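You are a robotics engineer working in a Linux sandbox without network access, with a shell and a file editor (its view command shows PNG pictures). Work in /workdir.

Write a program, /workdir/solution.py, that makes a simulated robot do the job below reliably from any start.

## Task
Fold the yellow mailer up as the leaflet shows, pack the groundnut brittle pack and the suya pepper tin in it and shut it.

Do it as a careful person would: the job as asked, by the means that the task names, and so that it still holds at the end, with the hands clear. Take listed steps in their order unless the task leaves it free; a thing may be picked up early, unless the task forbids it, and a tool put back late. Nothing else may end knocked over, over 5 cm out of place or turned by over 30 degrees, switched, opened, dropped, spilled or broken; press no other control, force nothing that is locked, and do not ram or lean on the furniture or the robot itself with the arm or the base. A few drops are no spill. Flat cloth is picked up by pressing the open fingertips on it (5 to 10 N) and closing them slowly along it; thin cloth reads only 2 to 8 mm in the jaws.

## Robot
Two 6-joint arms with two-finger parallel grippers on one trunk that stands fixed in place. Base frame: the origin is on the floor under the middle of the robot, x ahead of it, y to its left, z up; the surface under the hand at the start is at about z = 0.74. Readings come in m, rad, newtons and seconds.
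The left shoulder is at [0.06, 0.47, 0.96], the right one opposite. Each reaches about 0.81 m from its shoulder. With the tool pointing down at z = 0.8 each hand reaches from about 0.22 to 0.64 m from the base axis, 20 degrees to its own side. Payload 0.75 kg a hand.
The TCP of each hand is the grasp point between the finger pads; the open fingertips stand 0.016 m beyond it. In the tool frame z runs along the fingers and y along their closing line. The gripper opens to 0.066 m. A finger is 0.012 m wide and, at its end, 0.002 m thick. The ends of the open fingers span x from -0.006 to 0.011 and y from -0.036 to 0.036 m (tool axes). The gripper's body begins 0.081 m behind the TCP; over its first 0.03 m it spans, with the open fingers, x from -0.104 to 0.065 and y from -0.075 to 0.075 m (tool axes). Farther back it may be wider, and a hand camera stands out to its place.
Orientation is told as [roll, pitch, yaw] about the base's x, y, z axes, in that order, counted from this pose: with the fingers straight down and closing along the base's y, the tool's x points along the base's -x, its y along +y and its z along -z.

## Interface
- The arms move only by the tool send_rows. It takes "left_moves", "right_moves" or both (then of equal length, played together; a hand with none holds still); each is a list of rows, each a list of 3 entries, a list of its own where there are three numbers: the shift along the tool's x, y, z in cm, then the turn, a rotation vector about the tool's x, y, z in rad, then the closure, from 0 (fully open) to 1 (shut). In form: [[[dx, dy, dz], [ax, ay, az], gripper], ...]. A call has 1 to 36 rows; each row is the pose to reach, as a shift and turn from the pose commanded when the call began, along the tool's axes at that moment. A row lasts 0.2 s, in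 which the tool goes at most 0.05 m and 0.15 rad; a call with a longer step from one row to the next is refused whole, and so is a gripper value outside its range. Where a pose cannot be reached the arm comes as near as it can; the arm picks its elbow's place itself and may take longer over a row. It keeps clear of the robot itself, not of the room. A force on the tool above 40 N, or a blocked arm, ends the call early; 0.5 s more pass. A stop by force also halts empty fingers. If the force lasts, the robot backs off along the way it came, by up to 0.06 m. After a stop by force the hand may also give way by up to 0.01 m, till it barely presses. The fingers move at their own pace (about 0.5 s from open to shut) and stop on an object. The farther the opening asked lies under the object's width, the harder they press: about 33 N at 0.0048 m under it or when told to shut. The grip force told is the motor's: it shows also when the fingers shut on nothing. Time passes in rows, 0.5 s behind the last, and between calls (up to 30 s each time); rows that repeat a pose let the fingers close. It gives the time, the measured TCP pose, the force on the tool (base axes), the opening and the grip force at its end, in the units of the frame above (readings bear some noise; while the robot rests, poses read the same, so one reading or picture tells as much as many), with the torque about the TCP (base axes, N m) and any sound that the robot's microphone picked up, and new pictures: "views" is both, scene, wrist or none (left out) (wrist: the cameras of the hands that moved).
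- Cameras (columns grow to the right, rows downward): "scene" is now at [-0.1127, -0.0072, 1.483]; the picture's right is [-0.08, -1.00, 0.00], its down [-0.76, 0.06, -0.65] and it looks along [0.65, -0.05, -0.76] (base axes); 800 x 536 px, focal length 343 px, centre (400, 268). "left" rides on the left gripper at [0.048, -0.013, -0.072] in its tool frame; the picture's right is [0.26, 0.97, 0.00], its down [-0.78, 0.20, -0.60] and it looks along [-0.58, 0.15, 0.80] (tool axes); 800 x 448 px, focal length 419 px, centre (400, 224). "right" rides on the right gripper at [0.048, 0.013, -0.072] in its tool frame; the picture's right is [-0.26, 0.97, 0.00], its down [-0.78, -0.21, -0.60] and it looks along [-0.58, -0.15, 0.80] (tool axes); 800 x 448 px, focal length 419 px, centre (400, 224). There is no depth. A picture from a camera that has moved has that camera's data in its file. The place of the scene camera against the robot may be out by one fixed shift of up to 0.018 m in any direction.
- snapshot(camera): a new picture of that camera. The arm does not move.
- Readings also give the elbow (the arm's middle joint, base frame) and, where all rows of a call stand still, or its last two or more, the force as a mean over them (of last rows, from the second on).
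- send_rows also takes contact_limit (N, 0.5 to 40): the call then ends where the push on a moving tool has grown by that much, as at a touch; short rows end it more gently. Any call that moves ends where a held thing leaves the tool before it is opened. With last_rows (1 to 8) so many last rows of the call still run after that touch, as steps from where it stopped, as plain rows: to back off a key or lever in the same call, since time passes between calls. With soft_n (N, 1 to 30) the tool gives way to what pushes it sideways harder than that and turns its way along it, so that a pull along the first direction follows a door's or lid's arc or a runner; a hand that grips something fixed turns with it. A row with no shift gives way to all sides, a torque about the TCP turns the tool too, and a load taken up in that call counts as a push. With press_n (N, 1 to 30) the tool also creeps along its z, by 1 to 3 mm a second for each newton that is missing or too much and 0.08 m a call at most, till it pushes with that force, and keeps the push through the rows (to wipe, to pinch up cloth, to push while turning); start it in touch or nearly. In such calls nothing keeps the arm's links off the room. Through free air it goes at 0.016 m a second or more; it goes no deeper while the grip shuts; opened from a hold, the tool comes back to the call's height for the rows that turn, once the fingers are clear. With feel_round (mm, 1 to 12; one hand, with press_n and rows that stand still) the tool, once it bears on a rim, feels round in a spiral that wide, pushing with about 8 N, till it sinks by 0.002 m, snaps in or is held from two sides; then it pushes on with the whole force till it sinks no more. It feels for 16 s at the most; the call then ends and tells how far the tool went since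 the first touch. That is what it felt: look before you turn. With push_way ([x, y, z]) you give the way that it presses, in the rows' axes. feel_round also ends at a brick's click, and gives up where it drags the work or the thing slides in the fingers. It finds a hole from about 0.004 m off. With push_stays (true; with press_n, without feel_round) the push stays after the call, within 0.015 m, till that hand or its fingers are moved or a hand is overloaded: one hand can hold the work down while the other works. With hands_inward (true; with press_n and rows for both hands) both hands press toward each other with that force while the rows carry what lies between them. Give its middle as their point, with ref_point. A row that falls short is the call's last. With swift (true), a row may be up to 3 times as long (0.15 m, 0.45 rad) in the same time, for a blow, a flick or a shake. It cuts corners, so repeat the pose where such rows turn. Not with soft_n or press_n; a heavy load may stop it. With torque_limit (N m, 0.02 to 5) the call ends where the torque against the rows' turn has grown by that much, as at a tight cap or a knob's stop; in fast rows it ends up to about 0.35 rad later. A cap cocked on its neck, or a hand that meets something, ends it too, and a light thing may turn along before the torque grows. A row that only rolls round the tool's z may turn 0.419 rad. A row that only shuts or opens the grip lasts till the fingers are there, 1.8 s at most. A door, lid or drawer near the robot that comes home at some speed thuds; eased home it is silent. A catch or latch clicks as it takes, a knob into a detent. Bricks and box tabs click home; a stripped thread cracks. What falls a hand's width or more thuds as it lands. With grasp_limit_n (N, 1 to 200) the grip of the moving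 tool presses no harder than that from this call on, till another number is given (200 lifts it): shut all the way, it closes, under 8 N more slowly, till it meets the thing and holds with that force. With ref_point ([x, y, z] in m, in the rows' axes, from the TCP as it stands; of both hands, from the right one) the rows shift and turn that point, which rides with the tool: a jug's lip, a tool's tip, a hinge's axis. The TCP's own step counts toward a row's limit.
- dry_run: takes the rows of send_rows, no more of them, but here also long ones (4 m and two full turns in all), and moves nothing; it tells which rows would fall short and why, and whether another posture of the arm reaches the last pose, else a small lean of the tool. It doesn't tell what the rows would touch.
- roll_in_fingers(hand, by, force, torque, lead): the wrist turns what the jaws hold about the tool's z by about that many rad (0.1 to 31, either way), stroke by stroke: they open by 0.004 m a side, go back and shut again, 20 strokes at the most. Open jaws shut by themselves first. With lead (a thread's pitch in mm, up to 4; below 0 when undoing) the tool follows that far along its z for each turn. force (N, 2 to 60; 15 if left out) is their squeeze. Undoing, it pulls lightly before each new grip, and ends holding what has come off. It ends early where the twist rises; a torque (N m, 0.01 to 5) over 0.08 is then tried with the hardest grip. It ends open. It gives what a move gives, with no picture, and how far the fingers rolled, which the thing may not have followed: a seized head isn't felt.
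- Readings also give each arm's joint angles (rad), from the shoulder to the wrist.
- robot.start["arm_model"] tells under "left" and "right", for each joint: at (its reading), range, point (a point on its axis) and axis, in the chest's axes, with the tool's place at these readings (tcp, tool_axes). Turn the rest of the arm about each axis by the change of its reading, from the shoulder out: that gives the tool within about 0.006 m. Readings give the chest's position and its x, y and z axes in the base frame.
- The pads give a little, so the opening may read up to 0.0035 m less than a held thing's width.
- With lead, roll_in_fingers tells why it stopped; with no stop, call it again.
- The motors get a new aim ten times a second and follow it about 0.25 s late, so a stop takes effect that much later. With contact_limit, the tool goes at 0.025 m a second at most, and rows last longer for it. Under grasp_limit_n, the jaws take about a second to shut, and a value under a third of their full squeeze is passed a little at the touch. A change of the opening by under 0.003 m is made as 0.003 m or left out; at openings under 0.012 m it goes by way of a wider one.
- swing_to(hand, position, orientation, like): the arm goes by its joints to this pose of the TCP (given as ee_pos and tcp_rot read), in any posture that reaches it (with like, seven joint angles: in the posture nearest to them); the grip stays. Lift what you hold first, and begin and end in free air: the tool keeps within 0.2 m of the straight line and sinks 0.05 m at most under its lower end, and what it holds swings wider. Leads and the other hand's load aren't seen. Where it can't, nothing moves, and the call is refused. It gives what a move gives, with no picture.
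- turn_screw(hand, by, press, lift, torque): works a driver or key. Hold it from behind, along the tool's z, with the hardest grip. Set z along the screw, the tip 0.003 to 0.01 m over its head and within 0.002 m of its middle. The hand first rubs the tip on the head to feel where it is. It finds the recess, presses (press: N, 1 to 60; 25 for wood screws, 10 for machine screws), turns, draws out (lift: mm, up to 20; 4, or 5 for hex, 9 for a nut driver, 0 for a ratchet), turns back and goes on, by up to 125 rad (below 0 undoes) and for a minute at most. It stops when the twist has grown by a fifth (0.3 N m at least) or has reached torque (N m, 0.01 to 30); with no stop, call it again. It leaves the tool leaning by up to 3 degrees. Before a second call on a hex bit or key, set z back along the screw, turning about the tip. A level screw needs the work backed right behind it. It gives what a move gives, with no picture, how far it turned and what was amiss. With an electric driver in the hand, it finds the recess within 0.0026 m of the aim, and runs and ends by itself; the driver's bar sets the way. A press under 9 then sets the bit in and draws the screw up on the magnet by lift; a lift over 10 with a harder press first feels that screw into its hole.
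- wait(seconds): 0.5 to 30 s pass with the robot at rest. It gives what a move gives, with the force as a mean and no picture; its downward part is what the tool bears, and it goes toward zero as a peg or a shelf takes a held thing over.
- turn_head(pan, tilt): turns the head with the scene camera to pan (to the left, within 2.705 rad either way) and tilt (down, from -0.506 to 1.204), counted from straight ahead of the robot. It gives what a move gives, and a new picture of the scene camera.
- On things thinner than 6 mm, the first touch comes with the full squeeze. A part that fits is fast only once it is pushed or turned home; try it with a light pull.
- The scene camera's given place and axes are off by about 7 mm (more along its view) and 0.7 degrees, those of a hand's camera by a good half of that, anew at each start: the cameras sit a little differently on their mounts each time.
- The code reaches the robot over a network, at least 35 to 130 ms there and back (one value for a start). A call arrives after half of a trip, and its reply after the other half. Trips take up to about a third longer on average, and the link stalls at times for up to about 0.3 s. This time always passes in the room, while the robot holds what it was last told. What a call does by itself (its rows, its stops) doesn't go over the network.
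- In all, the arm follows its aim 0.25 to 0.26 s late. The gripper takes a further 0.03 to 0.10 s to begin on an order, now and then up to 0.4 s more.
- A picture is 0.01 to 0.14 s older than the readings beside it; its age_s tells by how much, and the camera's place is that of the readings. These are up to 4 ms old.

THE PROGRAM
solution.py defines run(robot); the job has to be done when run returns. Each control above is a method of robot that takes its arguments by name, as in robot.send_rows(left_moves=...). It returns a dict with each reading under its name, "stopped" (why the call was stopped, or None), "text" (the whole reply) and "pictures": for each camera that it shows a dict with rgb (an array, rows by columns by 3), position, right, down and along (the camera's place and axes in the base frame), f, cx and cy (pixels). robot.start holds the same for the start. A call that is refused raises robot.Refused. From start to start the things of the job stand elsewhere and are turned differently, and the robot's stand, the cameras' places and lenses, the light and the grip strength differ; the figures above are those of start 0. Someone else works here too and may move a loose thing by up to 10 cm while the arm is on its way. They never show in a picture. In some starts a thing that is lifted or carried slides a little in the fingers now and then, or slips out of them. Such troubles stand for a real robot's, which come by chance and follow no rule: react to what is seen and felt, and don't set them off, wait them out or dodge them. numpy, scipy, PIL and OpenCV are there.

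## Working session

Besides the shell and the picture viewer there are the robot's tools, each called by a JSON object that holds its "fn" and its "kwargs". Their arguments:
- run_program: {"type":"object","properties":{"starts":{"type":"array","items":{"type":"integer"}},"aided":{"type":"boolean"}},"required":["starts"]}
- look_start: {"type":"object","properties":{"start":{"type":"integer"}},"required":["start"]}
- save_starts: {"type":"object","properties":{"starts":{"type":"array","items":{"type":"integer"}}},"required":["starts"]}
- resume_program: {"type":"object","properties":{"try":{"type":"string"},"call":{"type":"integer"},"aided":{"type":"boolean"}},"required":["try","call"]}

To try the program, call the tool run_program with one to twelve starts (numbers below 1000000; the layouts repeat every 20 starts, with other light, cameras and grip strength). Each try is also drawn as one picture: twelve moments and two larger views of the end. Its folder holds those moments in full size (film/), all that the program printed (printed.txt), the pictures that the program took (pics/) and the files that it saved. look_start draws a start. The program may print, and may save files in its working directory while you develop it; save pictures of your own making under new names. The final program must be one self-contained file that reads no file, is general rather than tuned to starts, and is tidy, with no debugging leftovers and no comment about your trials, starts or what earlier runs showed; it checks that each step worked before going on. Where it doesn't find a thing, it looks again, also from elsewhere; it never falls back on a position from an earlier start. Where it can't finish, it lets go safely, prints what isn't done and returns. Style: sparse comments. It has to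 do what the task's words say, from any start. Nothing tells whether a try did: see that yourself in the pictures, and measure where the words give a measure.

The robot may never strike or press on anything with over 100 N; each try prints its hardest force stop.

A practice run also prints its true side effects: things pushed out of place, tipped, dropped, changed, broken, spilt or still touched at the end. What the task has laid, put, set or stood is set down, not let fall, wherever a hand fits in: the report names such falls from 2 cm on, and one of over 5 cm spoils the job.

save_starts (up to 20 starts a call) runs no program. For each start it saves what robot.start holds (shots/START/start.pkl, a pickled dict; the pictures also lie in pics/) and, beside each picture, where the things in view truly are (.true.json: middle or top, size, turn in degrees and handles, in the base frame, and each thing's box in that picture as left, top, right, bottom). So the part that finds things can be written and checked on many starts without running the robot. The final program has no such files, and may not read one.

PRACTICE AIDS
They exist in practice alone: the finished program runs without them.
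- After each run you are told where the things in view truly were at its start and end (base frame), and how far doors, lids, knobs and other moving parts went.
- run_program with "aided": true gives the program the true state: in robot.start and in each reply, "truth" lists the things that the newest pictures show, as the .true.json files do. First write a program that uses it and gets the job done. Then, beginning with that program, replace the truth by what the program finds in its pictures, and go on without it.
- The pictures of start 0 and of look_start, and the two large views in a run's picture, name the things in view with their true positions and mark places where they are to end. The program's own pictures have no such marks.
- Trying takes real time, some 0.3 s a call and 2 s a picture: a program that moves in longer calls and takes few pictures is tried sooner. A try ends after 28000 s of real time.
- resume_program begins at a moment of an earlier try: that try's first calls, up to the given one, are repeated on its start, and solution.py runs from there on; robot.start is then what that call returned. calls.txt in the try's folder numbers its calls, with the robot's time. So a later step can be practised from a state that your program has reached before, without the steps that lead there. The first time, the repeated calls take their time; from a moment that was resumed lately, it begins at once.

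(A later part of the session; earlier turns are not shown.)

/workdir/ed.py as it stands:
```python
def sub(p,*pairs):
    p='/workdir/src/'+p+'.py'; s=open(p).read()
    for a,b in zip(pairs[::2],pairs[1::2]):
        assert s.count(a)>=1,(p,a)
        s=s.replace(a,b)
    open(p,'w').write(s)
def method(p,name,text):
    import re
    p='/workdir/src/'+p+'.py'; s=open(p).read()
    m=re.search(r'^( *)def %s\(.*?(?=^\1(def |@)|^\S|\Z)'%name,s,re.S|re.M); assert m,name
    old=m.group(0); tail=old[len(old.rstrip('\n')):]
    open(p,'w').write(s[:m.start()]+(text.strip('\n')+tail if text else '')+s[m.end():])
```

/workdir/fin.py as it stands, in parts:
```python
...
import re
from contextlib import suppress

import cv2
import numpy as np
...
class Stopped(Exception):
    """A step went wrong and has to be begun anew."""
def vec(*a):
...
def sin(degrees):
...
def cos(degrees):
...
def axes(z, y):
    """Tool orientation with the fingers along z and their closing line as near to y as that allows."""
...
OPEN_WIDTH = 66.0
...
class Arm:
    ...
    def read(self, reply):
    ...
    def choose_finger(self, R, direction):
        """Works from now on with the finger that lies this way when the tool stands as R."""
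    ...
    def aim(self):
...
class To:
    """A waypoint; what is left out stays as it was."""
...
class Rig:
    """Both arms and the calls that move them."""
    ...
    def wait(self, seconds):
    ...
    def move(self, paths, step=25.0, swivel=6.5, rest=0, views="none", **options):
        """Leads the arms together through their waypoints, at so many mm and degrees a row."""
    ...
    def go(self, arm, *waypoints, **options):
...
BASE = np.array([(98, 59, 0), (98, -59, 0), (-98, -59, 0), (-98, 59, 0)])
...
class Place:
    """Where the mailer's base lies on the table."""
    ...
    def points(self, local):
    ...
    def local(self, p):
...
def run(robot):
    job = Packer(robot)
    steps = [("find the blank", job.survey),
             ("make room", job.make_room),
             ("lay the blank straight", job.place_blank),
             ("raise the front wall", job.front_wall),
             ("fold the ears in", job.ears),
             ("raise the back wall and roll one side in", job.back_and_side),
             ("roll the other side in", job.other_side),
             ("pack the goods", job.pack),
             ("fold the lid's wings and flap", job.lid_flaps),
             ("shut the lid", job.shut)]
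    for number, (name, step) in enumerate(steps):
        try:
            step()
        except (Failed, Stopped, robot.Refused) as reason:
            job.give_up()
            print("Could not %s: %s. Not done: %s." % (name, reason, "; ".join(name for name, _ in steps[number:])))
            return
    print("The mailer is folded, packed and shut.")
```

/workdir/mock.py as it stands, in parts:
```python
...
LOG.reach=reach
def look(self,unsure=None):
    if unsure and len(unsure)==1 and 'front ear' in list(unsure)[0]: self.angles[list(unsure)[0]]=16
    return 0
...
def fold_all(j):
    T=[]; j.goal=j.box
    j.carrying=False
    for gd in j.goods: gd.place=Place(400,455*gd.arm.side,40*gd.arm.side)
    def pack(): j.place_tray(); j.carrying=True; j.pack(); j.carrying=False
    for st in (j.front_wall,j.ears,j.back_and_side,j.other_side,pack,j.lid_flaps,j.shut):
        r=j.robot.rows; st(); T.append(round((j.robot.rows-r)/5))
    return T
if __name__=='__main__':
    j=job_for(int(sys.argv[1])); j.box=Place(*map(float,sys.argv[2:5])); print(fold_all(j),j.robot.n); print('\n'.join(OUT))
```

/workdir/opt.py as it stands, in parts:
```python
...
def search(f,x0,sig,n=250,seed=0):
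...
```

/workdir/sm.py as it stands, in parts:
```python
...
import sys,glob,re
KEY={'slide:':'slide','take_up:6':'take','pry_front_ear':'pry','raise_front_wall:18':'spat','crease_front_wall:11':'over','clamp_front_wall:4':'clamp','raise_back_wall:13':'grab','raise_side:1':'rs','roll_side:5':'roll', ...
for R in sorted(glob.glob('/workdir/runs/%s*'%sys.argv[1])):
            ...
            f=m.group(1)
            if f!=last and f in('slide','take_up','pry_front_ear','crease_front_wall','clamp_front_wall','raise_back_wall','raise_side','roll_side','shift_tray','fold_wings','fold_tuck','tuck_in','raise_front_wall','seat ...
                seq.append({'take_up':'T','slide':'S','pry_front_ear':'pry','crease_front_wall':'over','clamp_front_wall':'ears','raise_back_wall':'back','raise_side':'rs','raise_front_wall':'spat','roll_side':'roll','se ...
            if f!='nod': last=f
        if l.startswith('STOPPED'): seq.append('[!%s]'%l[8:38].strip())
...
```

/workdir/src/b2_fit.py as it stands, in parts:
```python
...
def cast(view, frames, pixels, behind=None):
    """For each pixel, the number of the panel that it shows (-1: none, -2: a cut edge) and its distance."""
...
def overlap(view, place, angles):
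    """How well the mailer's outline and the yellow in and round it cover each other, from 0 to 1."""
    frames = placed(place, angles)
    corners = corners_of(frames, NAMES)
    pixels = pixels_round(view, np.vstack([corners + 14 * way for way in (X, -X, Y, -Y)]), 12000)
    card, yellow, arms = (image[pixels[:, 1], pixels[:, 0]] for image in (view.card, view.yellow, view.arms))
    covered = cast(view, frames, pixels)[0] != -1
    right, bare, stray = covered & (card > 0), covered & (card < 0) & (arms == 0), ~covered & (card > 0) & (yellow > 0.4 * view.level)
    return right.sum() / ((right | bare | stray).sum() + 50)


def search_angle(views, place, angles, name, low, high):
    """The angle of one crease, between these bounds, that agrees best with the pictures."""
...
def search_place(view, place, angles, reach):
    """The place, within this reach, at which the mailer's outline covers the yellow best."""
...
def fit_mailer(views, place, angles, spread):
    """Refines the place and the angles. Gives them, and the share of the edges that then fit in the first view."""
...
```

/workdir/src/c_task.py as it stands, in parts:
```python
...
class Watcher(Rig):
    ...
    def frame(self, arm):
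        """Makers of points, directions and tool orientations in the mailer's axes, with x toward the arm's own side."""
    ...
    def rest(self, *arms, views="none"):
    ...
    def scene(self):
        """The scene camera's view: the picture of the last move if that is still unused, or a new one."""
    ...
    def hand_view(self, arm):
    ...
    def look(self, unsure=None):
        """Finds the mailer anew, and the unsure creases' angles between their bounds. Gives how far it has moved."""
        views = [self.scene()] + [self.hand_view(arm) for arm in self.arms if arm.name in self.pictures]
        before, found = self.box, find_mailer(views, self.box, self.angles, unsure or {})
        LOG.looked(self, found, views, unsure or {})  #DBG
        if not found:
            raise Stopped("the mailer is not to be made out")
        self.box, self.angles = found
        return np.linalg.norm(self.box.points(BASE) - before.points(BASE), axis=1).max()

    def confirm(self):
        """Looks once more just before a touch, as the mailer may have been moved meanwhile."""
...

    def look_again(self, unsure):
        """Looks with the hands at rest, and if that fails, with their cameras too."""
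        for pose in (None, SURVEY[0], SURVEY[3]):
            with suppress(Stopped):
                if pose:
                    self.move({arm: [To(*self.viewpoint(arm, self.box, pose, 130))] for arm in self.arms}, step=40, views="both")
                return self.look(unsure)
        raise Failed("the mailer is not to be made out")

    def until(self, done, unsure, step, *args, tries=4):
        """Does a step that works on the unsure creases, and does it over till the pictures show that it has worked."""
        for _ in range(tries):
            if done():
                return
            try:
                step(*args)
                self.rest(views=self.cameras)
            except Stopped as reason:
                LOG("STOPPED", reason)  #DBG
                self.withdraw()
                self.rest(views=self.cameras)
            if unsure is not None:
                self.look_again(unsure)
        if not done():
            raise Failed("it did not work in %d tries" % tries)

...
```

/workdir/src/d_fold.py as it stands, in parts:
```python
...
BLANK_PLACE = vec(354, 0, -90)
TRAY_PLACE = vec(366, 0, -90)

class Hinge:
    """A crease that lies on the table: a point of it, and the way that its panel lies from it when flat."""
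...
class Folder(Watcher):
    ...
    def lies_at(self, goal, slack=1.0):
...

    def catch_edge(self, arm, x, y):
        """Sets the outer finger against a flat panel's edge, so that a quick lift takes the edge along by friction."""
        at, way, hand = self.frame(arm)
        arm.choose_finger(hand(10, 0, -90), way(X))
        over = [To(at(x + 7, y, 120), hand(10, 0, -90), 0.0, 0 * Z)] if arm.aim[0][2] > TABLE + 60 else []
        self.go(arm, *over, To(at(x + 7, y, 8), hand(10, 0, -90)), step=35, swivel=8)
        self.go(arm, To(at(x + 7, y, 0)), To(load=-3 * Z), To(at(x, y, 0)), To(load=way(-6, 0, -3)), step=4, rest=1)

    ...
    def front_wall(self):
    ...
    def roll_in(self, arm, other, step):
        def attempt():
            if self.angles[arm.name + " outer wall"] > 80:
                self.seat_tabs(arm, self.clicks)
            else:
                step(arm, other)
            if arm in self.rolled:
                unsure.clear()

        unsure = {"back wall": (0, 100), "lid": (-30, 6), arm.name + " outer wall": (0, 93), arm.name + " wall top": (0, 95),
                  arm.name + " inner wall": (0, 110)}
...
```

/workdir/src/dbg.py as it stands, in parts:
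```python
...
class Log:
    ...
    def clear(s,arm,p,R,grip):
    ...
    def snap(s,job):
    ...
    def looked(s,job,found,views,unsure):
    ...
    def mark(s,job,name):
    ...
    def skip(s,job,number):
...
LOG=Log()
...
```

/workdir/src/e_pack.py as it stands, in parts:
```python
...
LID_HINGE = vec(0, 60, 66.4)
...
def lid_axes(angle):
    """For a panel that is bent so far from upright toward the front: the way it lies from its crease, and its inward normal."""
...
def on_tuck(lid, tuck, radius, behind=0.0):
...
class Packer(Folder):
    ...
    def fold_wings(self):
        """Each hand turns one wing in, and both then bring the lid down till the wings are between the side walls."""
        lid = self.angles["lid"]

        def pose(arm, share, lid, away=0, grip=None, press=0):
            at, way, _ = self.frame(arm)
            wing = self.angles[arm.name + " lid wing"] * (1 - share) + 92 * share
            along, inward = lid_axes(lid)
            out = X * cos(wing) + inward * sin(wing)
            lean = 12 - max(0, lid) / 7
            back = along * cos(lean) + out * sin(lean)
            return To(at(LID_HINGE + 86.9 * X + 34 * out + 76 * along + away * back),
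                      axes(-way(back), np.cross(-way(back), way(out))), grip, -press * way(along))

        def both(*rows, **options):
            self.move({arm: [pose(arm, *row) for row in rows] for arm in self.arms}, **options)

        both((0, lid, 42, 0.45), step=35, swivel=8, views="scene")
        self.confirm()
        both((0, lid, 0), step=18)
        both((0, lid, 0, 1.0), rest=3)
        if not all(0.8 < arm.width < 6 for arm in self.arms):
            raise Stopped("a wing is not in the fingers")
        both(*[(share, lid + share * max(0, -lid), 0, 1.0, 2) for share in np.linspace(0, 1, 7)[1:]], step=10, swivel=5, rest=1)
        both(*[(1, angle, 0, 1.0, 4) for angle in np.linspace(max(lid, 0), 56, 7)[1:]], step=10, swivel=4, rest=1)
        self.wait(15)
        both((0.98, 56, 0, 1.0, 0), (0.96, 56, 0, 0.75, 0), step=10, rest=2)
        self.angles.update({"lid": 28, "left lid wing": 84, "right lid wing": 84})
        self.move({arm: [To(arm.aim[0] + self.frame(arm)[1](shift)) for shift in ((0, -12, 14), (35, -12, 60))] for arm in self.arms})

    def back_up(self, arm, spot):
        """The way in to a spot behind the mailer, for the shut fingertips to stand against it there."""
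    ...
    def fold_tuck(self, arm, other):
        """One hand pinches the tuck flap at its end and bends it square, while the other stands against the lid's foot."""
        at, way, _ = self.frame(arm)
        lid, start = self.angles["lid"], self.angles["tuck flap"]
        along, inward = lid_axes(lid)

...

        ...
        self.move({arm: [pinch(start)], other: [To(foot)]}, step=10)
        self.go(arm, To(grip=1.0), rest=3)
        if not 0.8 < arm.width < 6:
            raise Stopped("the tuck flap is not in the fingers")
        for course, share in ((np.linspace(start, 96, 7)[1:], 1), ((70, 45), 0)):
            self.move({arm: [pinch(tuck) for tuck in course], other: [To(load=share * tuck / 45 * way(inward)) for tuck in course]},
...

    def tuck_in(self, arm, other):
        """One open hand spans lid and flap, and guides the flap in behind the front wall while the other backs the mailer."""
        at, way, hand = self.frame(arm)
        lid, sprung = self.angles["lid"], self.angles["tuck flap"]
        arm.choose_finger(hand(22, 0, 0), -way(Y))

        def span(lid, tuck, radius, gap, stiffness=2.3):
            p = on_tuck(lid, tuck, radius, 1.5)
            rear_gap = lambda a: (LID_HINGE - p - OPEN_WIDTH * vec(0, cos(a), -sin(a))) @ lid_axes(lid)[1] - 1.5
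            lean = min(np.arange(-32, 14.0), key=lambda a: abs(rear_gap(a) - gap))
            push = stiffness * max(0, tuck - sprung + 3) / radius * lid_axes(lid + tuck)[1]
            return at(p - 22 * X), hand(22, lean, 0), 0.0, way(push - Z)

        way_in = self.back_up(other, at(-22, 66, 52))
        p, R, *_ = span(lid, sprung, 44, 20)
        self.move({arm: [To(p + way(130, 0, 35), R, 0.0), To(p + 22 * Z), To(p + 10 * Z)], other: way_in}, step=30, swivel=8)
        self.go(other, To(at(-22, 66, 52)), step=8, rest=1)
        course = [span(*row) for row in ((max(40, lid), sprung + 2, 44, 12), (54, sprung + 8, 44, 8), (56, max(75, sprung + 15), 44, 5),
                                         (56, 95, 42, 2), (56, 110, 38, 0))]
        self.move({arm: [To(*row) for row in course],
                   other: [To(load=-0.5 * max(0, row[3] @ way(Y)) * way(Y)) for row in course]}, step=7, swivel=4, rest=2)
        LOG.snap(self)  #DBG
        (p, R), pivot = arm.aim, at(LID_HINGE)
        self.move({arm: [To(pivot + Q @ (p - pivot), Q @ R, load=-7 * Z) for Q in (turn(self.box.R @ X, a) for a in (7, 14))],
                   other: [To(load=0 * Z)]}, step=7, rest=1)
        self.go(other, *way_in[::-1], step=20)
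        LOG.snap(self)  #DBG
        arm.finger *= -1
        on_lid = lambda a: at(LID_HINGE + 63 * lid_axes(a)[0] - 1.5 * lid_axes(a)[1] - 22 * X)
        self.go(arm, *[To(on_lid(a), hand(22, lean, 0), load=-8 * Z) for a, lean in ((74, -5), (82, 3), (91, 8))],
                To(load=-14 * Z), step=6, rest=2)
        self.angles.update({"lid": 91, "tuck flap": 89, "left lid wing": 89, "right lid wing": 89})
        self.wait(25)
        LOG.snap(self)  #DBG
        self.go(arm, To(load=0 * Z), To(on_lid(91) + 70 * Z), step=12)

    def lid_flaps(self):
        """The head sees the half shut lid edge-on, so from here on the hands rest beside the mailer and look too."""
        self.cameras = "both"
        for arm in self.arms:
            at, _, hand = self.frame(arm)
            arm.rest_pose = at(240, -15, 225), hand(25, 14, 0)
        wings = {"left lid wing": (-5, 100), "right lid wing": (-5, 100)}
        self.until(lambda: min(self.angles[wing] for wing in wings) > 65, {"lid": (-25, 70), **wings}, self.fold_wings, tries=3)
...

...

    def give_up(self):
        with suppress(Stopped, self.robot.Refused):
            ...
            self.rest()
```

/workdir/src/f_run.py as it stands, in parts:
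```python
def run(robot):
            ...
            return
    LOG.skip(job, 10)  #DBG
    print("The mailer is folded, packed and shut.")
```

```bash
cd /workdir && cat > e1.py <<'E'
from ed import *
sub('b2_fit','''    covered = cast(view, frames, pixels)[0] != -1
    right, bare, stray = covered & (card > 0), covered & (card < 0) & (arms == 0), ~covered & (card > 0) & (yellow > 0.4 * view.level)
''','''    shown = cast(view, frames, pixels)[0]
    right, bare = (shown != -1) & (card > 0), (shown > 0) & (card < 0) & (arms == 0)
    stray = (shown == -1) & (card > 0) & (yellow > 0.4 * view.level)
''')
method('b2_fit','find_mailer','''
def find_mailer(views, place, guesses, unsure):
    """The mailer's place and angles, sought near this place first and then farther off; None if nothing fits the pictures."""
    best = (1.25, None)
    for reach, angles in product((0, 35, 130), guesses):
        found, angles = place, dict(angles)
        for attempt in range(1 + bool(unsure) + bool(reach)):
            if reach and attempt < 2:
                found = search_place(views[0], found, angles, 35 if attempt else reach)
            for name, bounds in unsure.items():
                angles[name] = search_angle(views, found, angles, name, *bounds)
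            found, fitted, edges = fit_mailer(views, found, angles, dict.fromkeys(unsure, 8))
            angles.update({name: fitted[name] for name in unsure})
        area = overlap(views[0], found, angles)
        LOG.fit = getattr(LOG, 'fit', '') + 'r%d q%.2f o%.2f ' % (reach, edges, area)  #DBG
        if area > 0.74 and edges + area > best[0] + 0.03:
            best = edges + area, (found, angles)
        if best[0] > 1.68:
            break
    return best[1]
''')
sub('a_core','from contextlib import suppress\n','from contextlib import suppress\nfrom itertools import product\n')
method('c_task','look','''
    def look(self, unsure=None, *guesses):
        """Finds the mailer anew, and the unsure creases' angles between their bounds. Gives how far it has moved."""
        views = [self.scene()] + [self.hand_view(arm) for arm in self.arms if arm.name in self.pictures]
        before, found = self.box, find_mailer(views, self.box, (self.angles, *guesses), unsure or {})
        LOG.looked(self, found, views, unsure or {})  #DBG
        if not found:
            raise Stopped("the mailer is not to be made out")
        self.box, self.angles = found
        return np.linalg.norm(self.box.points(BASE) - before.points(BASE), axis=1).max()
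''')
sub('c_task','def look_again(self, unsure):','def look_again(self, unsure, *guesses):','return self.look(unsure)','return self.look(unsure, *guesses)',
'''            try:
                step(*args)
''','''            before = dict(self.angles)
            try:
                step(*args)
''','self.look_again(unsure)','self.look_again(unsure, *[before] * bool(unsure))')
method('d_fold','raise_side','''
    def pry_side(self, arm):
        """Bends the side flap's end up a little."""
        at, way, _ = self.frame(arm)
        top, inner = arm.name + " wall top", arm.name + " inner wall"
        for _ in range(4):
            if self.angles[top] + self.angles[inner] > 8:
                return
            self.catch_edge(arm, 232.5, 0)
            self.go(arm, To(at(230.7, 0, 23), load=way(-6, 0, -1)), To(at(226, 0, 42), load=way(-5, 0, -2)), step=48)
            LOG.snap(self)  #DBG
            self.go(arm, To(load=0 * Z), To(at(252, 0, 40)), step=15, views="both")
            self.angles[top] = 5
            self.look({inner: (-8, 45), arm.name + " outer wall": (0, 20)})
        raise Stopped("the side flap does not come up")

    def raise_side(self, arm):
        """A finger goes in under the side flap and stands it against the ears, which leaves it half open."""
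        at, way, hand = self.frame(arm)
        name, hinge = arm.name + " outer wall", Hinge((98.2, 0), X)
        LOG.mark(self, "flap_" + arm.name)  #DBG
        if self.angles[name] > 22:
            return
        self.pry_side(arm)
        arm.choose_finger(hand(56, 0, -90), way(X))
        self.go(arm, To(at(256, 0, 45), hand(56, 0, -90), 0.0), To(at(246, 0, 5)), swivel=8)
        self.go(arm, To(at(216, 0, 5)), step=8, rest=1)
        LOG.snap(self)  #DBG
        self.go(arm, To(at(hinge.at(12, 117, 0))), To(at(hinge.at(25, 113, 0))), step=12)
        LOG.snap(self)  #DBG
        self.go(arm, To(at(hinge.at(45, 108, 0))), To(at(hinge.at(65, 108, 0)), hand(45, 0, -90)), To(at(108, 0, 112)),
                To(at(85, 0, 113), load=-3 * way(X)), step=15, rest=1)
        LOG.snap(self)  #DBG
        self.go(arm, To(at(108, 0, 112), load=0 * Z), To(at(148, 0, 100)), To(at(185, 0, 85)), To(at(250, 0, 80)), views="both")
        self.angles[name] = 42
        self.look({name: (0, 70)})
        if self.angles[name] < 22:
            raise Stopped("the side flap does not stay up")
''')
sub('d_fold','''            if arm in self.rolled:
                unsure.clear()
''','''            if arm in self.rolled:
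                unsure.clear()
                self.angles.update(dict.fromkeys(("front wall", "back wall", arm.name + " front ear", arm.name + " back ear"), 90))
''')
s=open('src/e_pack.py').read()
a=s.index('    def tuck_in'); b=s.index('    def give_up')
s=s[:a]+'''    def tuck_in(self, arm, other):
        """One open hand spans lid and flap, and guides the flap in behind the front wall while the other backs the mailer."""
        at, way, hand = self.frame(arm)
        lid, sprung = self.angles["lid"], self.angles["tuck flap"]
        arm.choose_finger(hand(22, 0, 0), -way(Y))

        def span(lid, tuck, radius, gap, opening=OPEN_WIDTH, down=1):
            p = on_tuck(lid, tuck, radius, 1.5)
            rear_gap = lambda a: (LID_HINGE - p - opening * vec(0, cos(a), -sin(a))) @ lid_axes(lid)[1] - 1.5
            lean = min(np.arange(-32, 14.0), key=lambda a: abs(rear_gap(a) - gap))
            push = 2.3 * max(0, tuck - sprung + 3) / radius * lid_axes(lid + tuck)[1]
            return at(p - 22 * X), hand(22, lean, 0), 1 - opening / OPEN_WIDTH, way(push - down * Z)

        def lead(*rows, **options):
            course = [span(*row) for row in rows]
            self.move({arm: [To(*row) for row in course],
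                       other: [To(load=-0.6 * max(0, row[3] @ way(Y)) * way(Y)) for row in course]}, step=7, swivel=4, **options)

        way_in = self.back_up(other, at(-22, 66, 52))
        p, R, *_ = span(lid, sprung, 44, 20)
        self.move({arm: [To(p + way(130, 0, 35), R, 0.0), To(p + 25 * Z)], other: way_in[:2]}, step=30, swivel=8, views="both")
        self.confirm()
        self.move({arm: [To(p + 10 * Z)], other: way_in[2:]}, step=20)
        self.go(other, To(at(-22, 66, 52)), step=8, rest=1)
        lead((max(40, lid), sprung + 2, 44, 12), (52, sprung + 8, 44, 8), (53, max(75, sprung + 15), 44, 5), (53, 95, 42, 3, 60),
             (52, 120, 40, 2, 50), rest=2)
        LOG.snap(self)  #DBG
        lead((60, 116, 39, 0, 50, 3), (70, 112, 38, 0, 50, 6), rest=2)
        LOG.snap(self)  #DBG
        _, behind, above = (arm.pose()[0] - arm.aim[0]) @ self.box.R
        if behind < -9 or above > 9:
            raise Stopped("the flap has not gone in")
        self.go(other, To(load=0 * Z), *way_in[::-1], step=20)
        arm.finger *= -1
        radius = np.linalg.norm((self.box.local(arm.pose()[0]) - LID_HINGE)[1:])
        on_lid = lambda a: at(LID_HINGE + radius * lid_axes(a)[0] - 1.5 * lid_axes(a)[1] - 22 * X)
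        self.go(arm, To(on_lid(73), hand(22, -8, 0), 0.0, -6 * Z), To(on_lid(82), hand(22, 2, 0)), To(on_lid(91), hand(22, 8, 0), load=-8 * Z),
                step=6, rest=1)
        LOG.snap(self)  #DBG
        self.hold_shut(arm)

    def hold_shut(self, arm):
        """Keeps the lid pressed down till its creases have settled."""
        self.go(arm, To(load=-14 * Z), step=6, rest=2)
        self.angles.update({"lid": 91, "tuck flap": 89, "left lid wing": 89, "right lid wing": 89})
        self.wait(25)
        LOG.snap(self)  #DBG
        self.go(arm, To(load=0 * Z), To(arm.aim[0] + 70 * Z), step=12)

    def press_lid(self, arm):
        at, _, hand = self.frame(arm)
        on_lid = lambda a, above=1.5: at(LID_HINGE + 88 * lid_axes(a)[0] - above * lid_axes(a)[1])
        lid = self.angles["lid"]
        self.go(arm, To(on_lid(lid) + 70 * Z, hand(20, 0, 0), 1.0), To(on_lid(lid, 25)), step=30, swivel=8, views="both")
        self.confirm()
        self.go(arm, *[To(on_lid(a), load=-8 * Z) for a in np.linspace(lid, 91, 3)], step=6, rest=1)
        self.hold_shut(arm)

    def lift_lid(self, arm):
        """Takes a lid that has come down with its flap outside by that flap, and lifts it half open."""
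        at, way, _ = self.frame(arm)
        lid, tuck = self.angles["lid"], self.angles["tuck flap"]
        self.go(arm, *[self.at_flap_end(arm, lid, tuck, away, 0.45) for away in (110, 70, 35)], step=30, swivel=8)
        self.go(arm, self.at_flap_end(arm, lid, tuck), step=10)
        self.pinch_card(arm)
        self.go(arm, *[self.at_flap_end(arm, a, tuck) for a in np.linspace(lid, 34, 5)[1:]], step=8, swivel=4, rest=2)
        LOG.snap(self)  #DBG
        self.angles["lid"] = 38
        self.go(arm, *[self.at_flap_end(arm, 36, tuck, away, 0.6) for away in (0, 45, 110)], step=20)

    def carry(self, goal):
        """Both hands clamp the mailer by its side walls and slide it toward the goal."""
        start, change = self.box, goal.values - self.box.values

        def clamp(out, squeeze=0):
            poses = {arm: self.frame(arm) for arm in self.arms}
            return {arm: To(at(101 + out, -8, 36 + 0.8 * max(0, out - 20)), hand(48, 0, 0), 1.0, -squeeze * way(X))
                    for arm, (at, way, hand) in poses.items()}

        def both(*rows, **options):
            self.move({arm: [row[arm] for row in rows] for arm in self.arms}, **options)

        both(clamp(110), clamp(22), step=35, swivel=8, views="both")
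        self.confirm()
        rows = [clamp(0), clamp(0, 3)]
        for share in np.linspace(0, 1, 5)[1:]:
            self.box = Place(*(start.values + share * change))
            rows.append(clamp(0, 3))
        both(*rows, step=9, rest=2)
        both(clamp(0), clamp(22), clamp(110), step=20)

    def next_for_lid(self):
        lid, tuck = self.angles["lid"], self.angles["tuck flap"]
        wings = min(self.angles[arm.name + " lid wing"] for arm in self.arms)
        if lid > 62 and tuck > 75:
            self.press_lid(self.right)
        elif not self.lies_at(Place(*TRAY_PLACE), 2):
            self.carry(Place(*TRAY_PLACE))
        elif lid > 54:
            self.lift_lid(self.right)
        elif lid < 26 or wings < 62:
            self.fold_wings()
        elif tuck < 25:
            self.fold_tuck(self.right, self.left)
        else:
            LOG.mark(self, "in")  #DBG
            self.tuck_in(self.right, self.left)
        for arm in self.arms:
            at, _, hand = self.frame(arm)
            arm.rest_pose = Place(*TRAY_PLACE).at(-240 * arm.side, -15, 225), hand(25, 14, 0)

    def shut(self):
        """The head sees the half shut lid edge-on, so from here on the hands rest beside the mailer and look too."""
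        self.cameras = "both"
        for arm in self.arms:
            at, _, hand = self.frame(arm)
            arm.rest_pose = at(240, -15, 225), hand(25, 14, 0)
        unsure = {"lid": (-25, 94), "tuck flap": (-5, 115), "left lid wing": (-5, 92), "right lid wing": (-5, 92)}
        self.until(lambda: self.angles["lid"] > 86 and self.angles["tuck flap"] > 75, unsure, self.next_for_lid, tries=14)

'''+s[b:]
s=s.replace('''        for arm in self.arms:
            at, _, hand = self.frame(arm)
            arm.rest_pose = Place(*TRAY_PLACE).at(-240 * arm.side, -15, 225), hand(25, 14, 0)
''','')
s=s.replace("np.linspace(max(lid, 0), 56, 7)","np.linspace(max(lid, 0), 60, 7)").replace("(0.98, 56, 0, 1.0, 0), (0.96, 56, 0, 0.75, 0)","(0.98, 58, 0, 1.0, 0), (0.96, 56, 0, 0.75, 0)").replace('"lid": 28, "left lid wing": 84, "right lid wing": 84','"lid": 35, "left lid wing": 86, "right lid wing": 86')
s=s.replace('''        both((0, lid, 0, 1.0), rest=3)
        if not all(0.8 < arm.width < 6 for arm in self.arms):
            raise Stopped("a wing is not in the fingers")
''','''        self.pinch_card(*self.arms)
''').replace("TRAY_PLACE = vec(366","TRAY_PLACE = vec(362")
open('src/e_pack.py','w').write(s)
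method('e_pack','fold_tuck','''
    def at_flap_end(self, arm, lid, tuck, away=0, grip=None):
        at, way, _ = self.frame(arm)
        return To(at(on_tuck(lid, tuck, 38) + (64 + away) * X), axes(way(-X), np.cross(way(-X), way(lid_axes(lid + tuck)[0]))), grip)

    def fold_tuck(self, arm, other):
        """One hand pinches the tuck flap at its end and bends it square, while the other stands against the lid's foot."""
        at, way, _ = self.frame(arm)
        lid, start = self.angles["lid"], self.angles["tuck flap"]
        along, inward = lid_axes(lid)
        pinch = partial(self.at_flap_end, arm, lid)
        foot = at(LID_HINGE + 15 * X + 12 * along - 5.5 * inward)
        way_in = self.back_up(other, foot)
        self.move({arm: [pinch(start, 110, 0.45), pinch(start, 45)], other: way_in[:2]}, step=30, swivel=8, views="both")
        self.confirm()
        self.move({arm: [pinch(start, 30)], other: way_in[2:]}, step=20)
        self.move({arm: [pinch(start)], other: [To(foot)]}, step=10)
        self.pinch_card(arm)
        for course, share in ((np.linspace(start, 96, 7)[1:], 1), ((70, 45), 0)):
            self.move({arm: [pinch(tuck) for tuck in course], other: [To(load=share * tuck / 45 * way(inward)) for tuck in course]},
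                      step=10, swivel=5, rest=2)
        self.angles["tuck flap"] = 42
        self.move({arm: [pinch(45, 0, 0.6), pinch(45, 45), pinch(45, 110)], other: way_in[::-1]}, step=20)
''')
sub('a_core','from itertools','from functools import partial\nfrom itertools')
sub('d_fold','TRAY_PLACE = vec(366','TRAY_PLACE = vec(362','''            self.go(arm, To(grip=1.0), rest=3)
            if not 0.8 < arm.width < 6:
                raise Stopped("the ear is not in the fingers")
''','''            self.pinch_card(arm)
''','''    def catch_edge(''','''    def pinch_card(self, *arms):
        self.move({arm: [To(grip=1.0)] for arm in arms}, rest=3)
        if not all(0.8 < arm.width < 6 for arm in arms):
            raise Stopped("the card is not in the fingers")

    def catch_edge(''')
sub('f_run','''             ("fold the lid's wings and flap", job.lid_flaps),
             ("shut the lid", job.shut)]''','''             ("fold the lid's wings and flap and shut it", job.shut)]''','LOG.skip(job, 10)','LOG.skip(job, 9)')
E
python3 e1.py; sed -i 's/j.lid_flaps,j.shut/j.shut/' mock.py; python3 - <<'E'
s=open('/workdir/mock.py').read()
s=s.replace("def look(self,unsure=None):","def look(self,unsure=None,*g):\n    if unsure and len(unsure)==2 and 'inner' in list(unsure)[0]: self.angles[list(unsure)[0]]=8")
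s=s.replace("    print(fold_all","    print(fold_all").replace("print(fold_all(j),j.robot.n);","print(fold_all(j),j.robot.n); j.angles.update({'lid':70,'tuck flap':48}); j.lift_lid(j.right); j.rest(); j.angles.update({'lid':70,'tuck flap':100}); j.press_lid(j.right); j.rest(); j.angles.update({'lid':35,'tuck flap':42}); j.box=Place(372,100,-110); j.carry(Place(*TRAY_PLACE));")
open('/workdir/mock.py','w').write(s)
s=open('/workdir/sm.py').read()
s=s.replace("'raise_front_wall','seat_tabs')","'raise_front_wall','seat_tabs','pry_side','carry','lift_lid','press_lid')").replace("'tuck_in':'in'}[f]","'tuck_in':'in','pry_side':'ps'}.get(f,f)").replace("if f!='nod'","if f not in('nod','pinch_card','hold_shut')")
s=s.replace("m=re.search(r'look\\d r(-?\\d+) q([\\d.]+) \\(.*?\\) d","if 'NOTHING' in l: seq.append('<none>')\n        m=re.search(r'look\\d .*r(-?\\d+) q([\\d.]+) o\\S+ \\(.*?\\) d").replace("<.72","<.6")
open('/workdir/sm.py','w').write(s)
E
sed -i 's/last=9/last=8/; s/(0,9)/(0,8)/' mk.py; CLEAR=1 python3 mock.py 0 354 0 -90 | cut -c1-200
```

```text
[89, 87, 156, 74, 48, 112] 193
   raise_front_wall:14 r:fing/rfe=0
   raise_front_wall:15 r:fing/rfe=0
   raise_front_wall:18 r:fing/rfe=0 r:fing/F=0
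   raise_front_wall:20 r:fing/rfe=0 r:fing/F=0
   raise_front_wall:25 r:fing/rfe=0
   raise_front_wall:26 r:fing/rfe=0
   crease_front_wall:11 r:fing/F=0
   crease_front_wall:16 r:fing/F=0
   clamp_front_wall:8 l:fing/F=2
   clamp_front_wall:9 l:fing/F=0
crease_front_ear:6 DECK right 14
crease_front_ear:8 DECK right 14
   crease_front_ear:8 r:fing/rfe=0
   crease_front_ear:10 r:fing/rfe=0
   crease_front_ear:12 r:fing/rfe=0
   crease_back_ear:9 r:fing/rbe=0
   crease_back_ear:11 r:fing/rbe=0
   crease_ears:7 l:fing/F=0
   clamp_front_wall:8 r:fing/F=2
   clamp_front_wall:9 r:fing/F=0
crease_front_ear:6 DECK left 14
crease_front_ear:8 DECK left 14
   crease_front_ear:8 l:fing/lfe=0
   crease_front_ear:10 l:fing/lfe=0
   crease_front_ear:12 l:fing/lfe=0
   crease_back_ear:9 l:fing/lbe=0
   crease_back_ear:11 l:fing/lbe=0
   crease_ears:7 r:fing/F=0
pin:6 SING right 0.28
pin:7 SING right 0.27
   pin:7 r:rail/rfe=4
   pinch_card:1 l:fing/lbe=0
   raise_back_wall:14 l:fing/lbe=0 hands=0
   raise_back_wall:21 hands=1
   pinch_card:1 l:fing/lbe=0
raise_back_wall:14 DECK left 13
   raise_back_wall:14 l:fing/lbe=0 hands=1
   raise_back_wall:21 hands=1 l:fing/lbe=0
   pinch_card:1 l:fing/lbe=0
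   raise_back_wall:14 l:fing/lbe=0 hands=1 l:fing/lfe=1
   raise_back_wall:21 hands=2 l:fing/lbe=0
   pinch_card:1 l:fing/lbe=0
   raise_back_wall:14 l:fing/lbe=0 hands=2 l:fing/lfe=1
   raise_back_wall:18 l:fing/lfe=1 l:fing/lbe=0 hands=2
unpin:2 SING right 0.27
   unpin:2 r:cam/lid=7 r:rail/rfe=4 r:cam/rw=7 hands=2
   bend_lid_back:5 r:fing/tuck=0
   bend_lid_back:6 r:fing/tuck=0
   raise_side:10 r:fing/ri=2
   raise_side:12 r:fing/ri=0
   roll_side:6 r:fing/ri=0 r:fing/rt=0
   roll_side:7 r:fing/rt=0 r:fing/ri=0 r:rail/ri=4 r:fing/ro=0
   roll_side:8 r:fing/ro=0 r:fing/rt=0 r:fing/ri=0 r:rail/ri=2
   nod:3 l:fing/lfe=1 l:fing/lbe=0
   roll_side:11 r:fing/ro=0 r:fing/rt=0 r:fing/ri=1 r:rail/ri=0
roll_side:14 SING right 0.28
   roll_side:14 r:fing/ro=0 r:fing/rt=0 r:fing/ri=0 r:rail/ri=0 r:fing/F=0
   seat_tabs:11 r:fing/rfe=0 r:fing/ro=0 r:fing/rt=0 r:fing/ri=0
   seat_tabs:13 r:fing/rfe=0 r:fing/ro=0 r:fing/rt=0 r:fing/ri=0
   seat_tabs:14 r:fing/F=0 r:fing/rfe=0 r:fing/ro=0 r:fing/rt=0 r:fing/ri=0
   seat_tabs:16 r:fing/F=0 r:fing/rfe=2 r:fing/ro=0 r:fing/ri=0
   seat_tabs:20 l:fing/lbe=0
   pin:6 r:rail/lid=9 r:rail/rw=10
   pin:7 r:rail/lid=8 r:rail/rw=8
   raise_side:10 l:fing/li=2
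   raise_side:12 l:fing/li=0
   roll_side:6 l:fing/li=0 l:fing/lt=0
   roll_side:7 l:fing/lt=0 l:fing/li=0 l:rail/li=4 l:fing/lo=0
   roll_side:8 l:fing/lo=0 l:fing/lt=0 l:fing/li=0 l:rail/li=2
   roll_side:11 l:fing/lo=0 l:fing/lt=0 l:fing/li=1 l:rail/li=0
roll_side:14 SING left 0.28
   roll_side:14 l:fing/lo=0 l:fing/lt=0 l:fing/li=0 l:rail/li=0 hands=2 l:fing/F=0
   seat_tabs:11 l:fing/lfe=0 l:fing/lo=0 l:fing/lt=0 l:fing/li=0 hands=7
   seat_tabs:13 l:fing/lfe=0 l:fing/lo=0 l:fing/lt=0 l:fing/li=0 hands=7
   seat_tabs:14 l:fing/F=0 l:fing/lfe=0 l:fing/lo=0 l:fing/lt=0 l:fing/li=0 hands=7
   seat_tabs:16 l:fing/F=0 l:fing/lfe=2 l:fing/lo=0 l:fing/li=0 hands=8
   unpin:2 r:rail/lid=8 r:rail/rw=8
   set_down:12 l:fing/li=0
   set_down:12 r:fing/ri=2
   pinch_card:1 l:fing/lw=0 r:fing/rw=0
   fold_wings:21 l:fing/lw=0 hands=3 r:fing/rw=0
   fold_wings:22 hands=4
   fold_wings:24 hands=6
   fold_wings:26 hands=10
rest:3 SING left 0.27
   pinch_card:1 r:fing/tuck=0
   fold_tuck:14 r:fing/tuck=0 r:fing/rw=1
   tuck_in:23 l:fing/B=1
   lead:2 r:rail/tuck=3 r:cam/tuck=0 r:fing/tuck=0 l:fing/B=1 r:fing/lid=0
   lead:2 r:fing/lid=0 r:rail/tuck=0 r:cam/tuck=0 r:fing/tuck=0 l:fing/B=1
   tuck_in:32 l:fing/B=1
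   tuck_in:36 r:fing/lid=0 r:rail/lid=0 r:fing/tuck=0 r:rail/tuck=0 r:cam/tuck=0
   hold_shut:2 r:fing/lid=0 r:rail/lid=0 r:rail/tuck=0 r:cam/tuck=2
   lift_lid:5 r:fing/ro=0 r:fing/F=0 r:fing/rt=0 r:fing/ri=0 r:fing/rfe=1
   pinch_card:1 r:fing/tuck=0
   lift_lid:7 r:fing/tuck=0
   press_lid:6 r:fing/lid=0 r:fing/tuck=0
   hold_shut:2 r:fing/lid=0 r:fing/tuck=0
   carry:12 r:cam/F=5 r:rail/lid=2 r:hous/tuck=0 r:cam/rfe=6 r:rail/rw=0 r:cam/ro=4 r:cam/rt=8 r:cam/ri=8 r:fing/rw=0 r:fing/F=0
carry:18 SING right 0.28
   carry:18 l:cam/F=0 l:rail/lid=0 l:hous/lid=3 l:hous/tuck=0 l:wrist/tuck=5 l:cam/lfe=0 l:rail/lw=0 l:hous/lw=10 l:wrist/lw=0 l:cam/lo=0 l:cam/lt=1 l:cam/li=0 l:fing/lfe=0 l:fing/lo=0 l:fing/lt=0 l:f
```

```bash
cd /workdir && cat > e1.py <<'E'
from ed import *
sub('e_pack','''    def at_flap_end(self, arm, lid, tuck, away=0, grip=None):
        at, way, _ = self.frame(arm)
        return To(at(on_tuck(lid, tuck, 38) +''','''    def at_flap_end(self, arm, lid, tuck, away=0, grip=None):
        at, way, _ = self.frame(arm)
        return To(at(on_tuck(lid, tuck, np.interp(lid, (50, 65), (38, 47))) +''','away, 0.45) for away in (110, 70, 35)','away, 0.68) for away in (110, 70, 35)')
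E
python3 e1.py; cat > x1.py <<'E'
def experiment(job):
    old=Rig.move
    def move(self,paths,**k):
        if len(paths)==2 and min(map(len,paths.values()))==7 and sys._getframe(1).f_code.co_name=='crease_front_wall':
            for i in (slice(0,3),slice(3,4),slice(4,5),slice(5,6),slice(6,7)):
                old(self,{a:p[i] for a,p in paths.items()},**k); LOG('   q',[np.round(a.joints,2) for a in self.arms],[self.reply[a.name+'_elbow'] for a in self.arms]); self.robot.snapshot(camera='right'); LOG.snap(self)
        else: old(self,paths,**k)
    Rig.move=move
    job.front_wall()
E
python3 mk.py exp 3 064_start107 x1.py; ./lg 064_start107 200 | sed -n '/checkpoint 3/,/STOPPED/p' | tail -9
```

```text
runs/064_start107 ['== checkpoint 3 call 42 t 96.2 clicks 0\n']
1893 lines
63 rest:3   
  look1 r0 q0.97 (355 -3 -88) d(-0.5 0.5 0.1) F=34/34 rfe=6/6
64 pin:4 |R p(24 62 112) e(-1 -2 -0) F(5 -7 2) w0   
  look2 r0 q0.97 (354 -3 -88) d(-0.5 0.1 0.1) 
65 pin:6 |R p(-15 72 12) e(0 -2 0) F(7 -6 3) w0   
66 pin:7 |R p(-16 74 6) e(-1 0 1) F(8 -8 23) w0   # M(353 -2 742)y-89 t0 
67 crease_front_wall:8 |L p(-26 -130 24) e(-2 -1 0) F(0 -0 2) w0  DECK left 13  
68 crease_front_wall:11 |L p(-21 -38 44) e(3 -24 16) F(5 2 -2) w0 |R p(-17 75 7) e(-2 1 3) F(-3 3 -1) w0 STOP stopped in row 25 (right hand): the force on the tool passed its limit at 40 N (the readin
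STOPPED stopped in row 25 (right hand): the force on the tool passed its limit at 40 N (the readings are from after the stop); the commanded pose is now the measured one
```

{"fn": "resume_program", "kwargs": {"try": "064_start107", "call": 42, "aided": true}}

```text
start 107: the program ran to its end; ended at 200 s after 45 calls; force stops 0; side effects: none; picture: runs/065_start107/film.png
truly, at the start (base frame, m): yellow mailer middle [0.326, 0.051, 0.741], turned -53.0 degrees; groundnut brittle pack middle [0.649, -0.106, 0.749], turned 170.0 degrees; yellow mailer inside top [0.329, 0.054, 0.743], turned -53.0 degrees; suya pepper tin middle [0.467, 0.34, 0.749], turned -117.0 degrees; yellow mailer left back ear middle [0.324, 0.202, 0.741], turned to 0.0 degrees (shut 90.0, open 0.0); yellow mailer left lid wing middle [0.404, 0.25, 0.741], turned to 0.0 degrees (shut 90.0, open 0.0); yellow mailer back wall middle [0.399, 0.107, 0.741], turned to -0.0 degrees (shut 90.0, open 0.0); yellow mailer left outer wall middle [0.247, 0.155, 0.741], turned to -0.0 degrees (shut 90.0, open 0.0); yellow mailer lid middle [0.471, 0.161, 0.741], turned to -0.0 degrees (shut 90.0, open 0.0); yellow mailer left wall top middle [0.225, 0.184, 0.741], turned to 0.0 degrees (shut 90.0, open 0.0); yellow mailer left inner wall middle [0.204, 0.212, 0.741], turned to 0.0 degrees (shut 90.0, open 0.0); yellow mailer tuck flap middle [0.539, 0.213, 0.741], turned to -0.0 degrees (shut 90.0, open 0.0); yellow mailer right lid wing middle [0.538, 0.073, 0.741], turned to 0.0 degrees (shut 90.0, open 0.0); yellow mailer right back ear middle [0.471, 0.009, 0.741], turned to 0.0 degrees (shut 90.0, open 0.0); yellow mailer front wall middle [0.254, -0.004, 0.741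], turned to 0.0 degrees (shut 90.0, open 0.0); yellow mailer right outer wall middle [0.406, -0.053, 0.741], turned to -0.0 degrees (shut 90.0, open 0.0)
truly, at the end (base frame, m): yellow mailer middle [0.353, -0.003, 0.742], turned -89.0 degrees; groundnut brittle pack middle [0.397, -0.458, 0.749], turned 109.0 degrees; yellow mailer inside top [0.357, -0.003, 0.743], turned -89.0 degrees; suya pepper tin middle [0.398, 0.459, 0.749], turned -107.0 degrees; yellow mailer right inner wall middle [0.357, -0.205, 0.742], turned to -0.0 degrees (shut 90.0, open 0.0); yellow mailer left inner wall middle [0.348, 0.199, 0.742], turned to -0.0 degrees (shut 90.0, open 0.0); yellow mailer right wall top middle [0.356, -0.17, 0.742], turned to 0.6 degrees (shut 90.0, open 0.0); yellow mailer left wall top middle [0.349, 0.164, 0.742], turned to 0.0 degrees (shut 90.0, open 0.0); yellow mailer right front ear middle [0.292, -0.125, 0.773], turned to -5.9 degrees (shut 90.0, open 0.0); yellow mailer left front ear middle [0.285, 0.116, 0.772], turned to -11.0 degrees (shut 90.0, open 0.0); yellow mailer right outer wall middle [0.356, -0.134, 0.742], turned to 0.0 degrees (shut 90.0, open 0.0); yellow mailer left outer wall middle [0.35, 0.128, 0.742], turned to 0.0 degrees (shut 90.0, open 0.0); yellow mailer left back ear middle [0.44, 0.12, 0.742], turned to 0.2 degrees (shut 90.0, open 0.0); yellow mailer right back ear middle [0.446, -0.122, 0.742], turned to 0.0 degrees (shut 90.0, open 0.0); yellow mailer left lid wing middle [0.532, 0.112, 0.742], turned to 0.1 degrees (shut 90.0, open 0.0); yellow mailer right lid wing middle [0.537, -0.11, 0.742], turned to 0.0 degrees (shut 90.0, open 0.0)
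truly, parts that move: yellow mailer left back ear turns from 90 (shut) to 0 (open) degrees: 0 at the start, 0 to 0.2 on the way, 0.2 at the end; yellow mailer left lid wing turns from 90 (shut) to 0 (open) degrees: 0 at the start, 0 to 0.1 on the way, 0.1 at the end; yellow mailer back wall turns from 90 (shut) to 0 (open) degrees: -0 at the start, -0 to 1.8 on the way, -0 at the end; yellow mailer left outer wall turns from 90 (shut) to 0 (open) degrees: -0 at the start, -0 to 0.3 on the way, 0 at the end; yellow mailer lid turns from 90 (shut) to 0 (open) degrees: -0 at the start, -0 to -0 on the way, 0 at the end; yellow mailer left wall top turns from 90 (shut) to 0 (open) degrees: 0 at the start, 0 to 0 on the way, 0 at the end; yellow mailer left inner wall turns from 90 (shut) to 0 (open) degrees: 0 at the start, 0 to 0 on the way, -0 at the end; yellow mailer tuck flap turns from 90 (shut) to 0 (open) degrees: -0 at the start, -0 to -0 on the way, 0 at the end
The mailer is folded, packed and shut.
```

```bash
cd /workdir && ./lg 065 260 | tail -30 | grep -v "^ *q"; ./lg 065 260 | grep "^ *q"; python3 sh.py 065 2 0.9 r-2 s-2
```

```text
60 raise_front_wall:25 |R p(134 -95 23) e(2 1 -1) F(1 1 4) w66   # F=29 rfe=-2 
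61 raise_front_wall:26 |R p(169 -46 73) e(-1 -0 -0) F(-0 -0 -4) w66   # F=34 rfe=5 
62 unpin:2 |L p(-56 -1 112) e(1 2 1) F(6 6 -3) w0   # M(352 -2 742)y-89 t0 
63 rest:3   
  look1 r0 q0.97 o0.98 (354 -2 -88) d(-0.1 0.3 0.2) F=34/34 rfe=6/5
64 pin:4 |L p(-25 62 113) e(0 -2 1) F(-5 -6 1) w0   
  look2 r0 q0.96 o0.98 (354 -3 -88) d(0.1 0.3 0.1) 
65 pin:6 |L p(16 73 13) e(1 -1 1) F(-6 -5 3) w0   
66 pin:7 |L p(16 73 4) e(1 -1 -0) F(-7 -5 19) w0   
67 crease_front_wall:8 |R p(24 -130 24) e(-0 -1 1) F(-2 1 2) w0  DECK right 14  
68 crease_front_wall:11 |R p(23 -66 54) e(-1 5 5) F(6 -7 4) w0 |L p(16 73 4) e(1 -1 -1) F(-4 2 18) w0   # M(352 -2 741)y-89 t0 F=94 
snap 
71 crease_front_wall:11 |R p(26 -45 52) e(2 6 1) F(-5 -0 -1) w0 |L p(16 73 3) e(1 -1 -1) F(-8 -3 18) w0   # M(352 -2 743)y-89 t2 F=111 B=2 
snap # rfe=4 
74 crease_front_wall:11 |R p(27 -31 44) e(3 1 -2) F(6 -7 2) w0 |L p(16 73 4) e(1 -1 -1) F(-7 -2 18) w0   # M(352 -2 742)y-89 t1 F=129 B=1 rfe=1 rt=1 
snap 
77 crease_front_wall:11 |R p(24 -24 36) e(-0 -3 -2) F(6 -8 7) w0 |L p(17 74 4) e(2 -0 -1) F(-1 4 18) w0   # M(352 -2 741)y-89 t0 F=138 B=0 lfe=-4 rfe=-4 
snap # lfe=-5 
80 crease_front_wall:11 |R p(15 -22 33) e(-9 -8 5) F(2 -8 13) w0 |L p(16 73 3) e(1 -1 -1) F(-3 -1 19) w0   # F=143 lfe=-13 rfe=-13 
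snap # F=144 lfe=-14 rfe=-14 
snap # F=147 lfe=-25 rfe=-25 
85 crease_front_wall:16 |R p(24 -97 99) e(0 -1 0) F(0 -0 -4) w0   # M(353 -3 742)y-89 t0 F=88 lfe=-11 rfe=-6 
86 unpin:2 |L p(-61 89 114) e(0 1 5) F(6 7 -4) w0   
87 rest:3   
  look1 r0 q0.97 o0.97 (356 -3 -88) d(-0.6 1.3 -0.1) F=89/88 rfe=-6/-6 lfe=-10/-11
   q [array([0.76, 0.96, 1.21, 0.75, 0.77, 1.87]), array([1.02, 0.61, 1.56, 0.21, 0.87, 0.84])] [[0.2621, 0.2769, 1.0839], [0.1771, -0.282, 1.171]]
   q [array([0.76, 0.96, 1.21, 0.74, 0.77, 1.87]), array([ 1.1 ,  0.54,  1.74, -0.24,  0.55,  1.28])] [[0.2621, 0.2769, 1.0839], [0.153, -0.288, 1.188]]
   q [array([0.76, 0.96, 1.21, 0.74, 0.77, 1.87]), array([ 1.07,  0.57,  1.7 , -0.22,  0.56,  1.23])] [[0.2621, 0.2769, 1.0839], [0.1621, -0.2831, 1.1799]]
   q [array([0.76, 0.96, 1.21, 0.74, 0.77, 1.87]), array([ 1.06,  0.61,  1.67, -0.2 ,  0.55,  1.2 ])] [[0.2621, 0.2769, 1.0839], [0.1668, -0.2781, 1.173]]
   q [array([0.76, 0.96, 1.21, 0.75, 0.77, 1.87]), array([ 1.06,  0.63,  1.65, -0.2 ,  0.52,  1.18])] [[0.2621, 0.2769, 1.0839], [0.1692, -0.274, 1.168]]
```

View /workdir/m1.png

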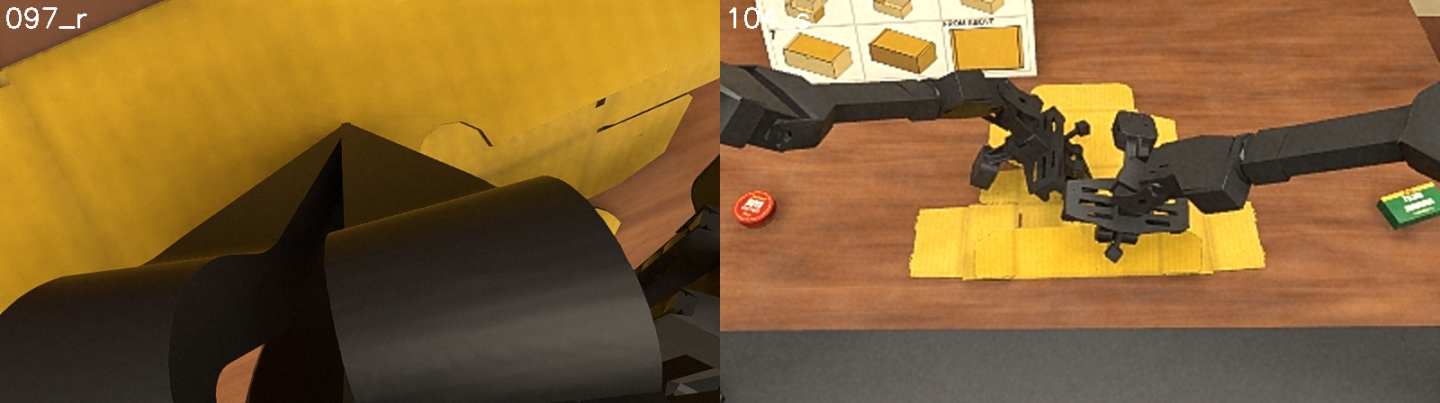

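```bash
cd /workdir && sed -n 66,70p runs/064_start107/calls.txt | cut -c1-400; cat > x1.py <<'E'
def experiment(job):
    old=Rig.move
    def move(self,paths,**k):
        if len(paths)==2 and min(map(len,paths.values()))==7 and sys._getframe(1).f_code.co_name=='crease_front_wall':
            for i in (slice(0,4),slice(4,5),slice(5,6),slice(6,7)):
                old(self,{a:p[i] for a,p in paths.items()},**{**k,'rest':0,'views':'both'}); LOG('   T',[self.reply[a.name+'_ft_torque'] for a in self.arms])
        else: old(self,paths,**k)
    Rig.move=move
    job.near_and_far=lambda: [job.right,job.left]
    job.front_wall()
E
python3 mk.py exp 3 064_start107 x1.py
```

```text
66 154.6 s send_rows
67 158.6 s send_rows
68 164.2 s send_rows
69 166.0 s send_rows
70 168.2 s send_rows
runs/064_start107 ['== checkpoint 3 call 42 t 96.2 clicks 0\n']
1894 lines
```

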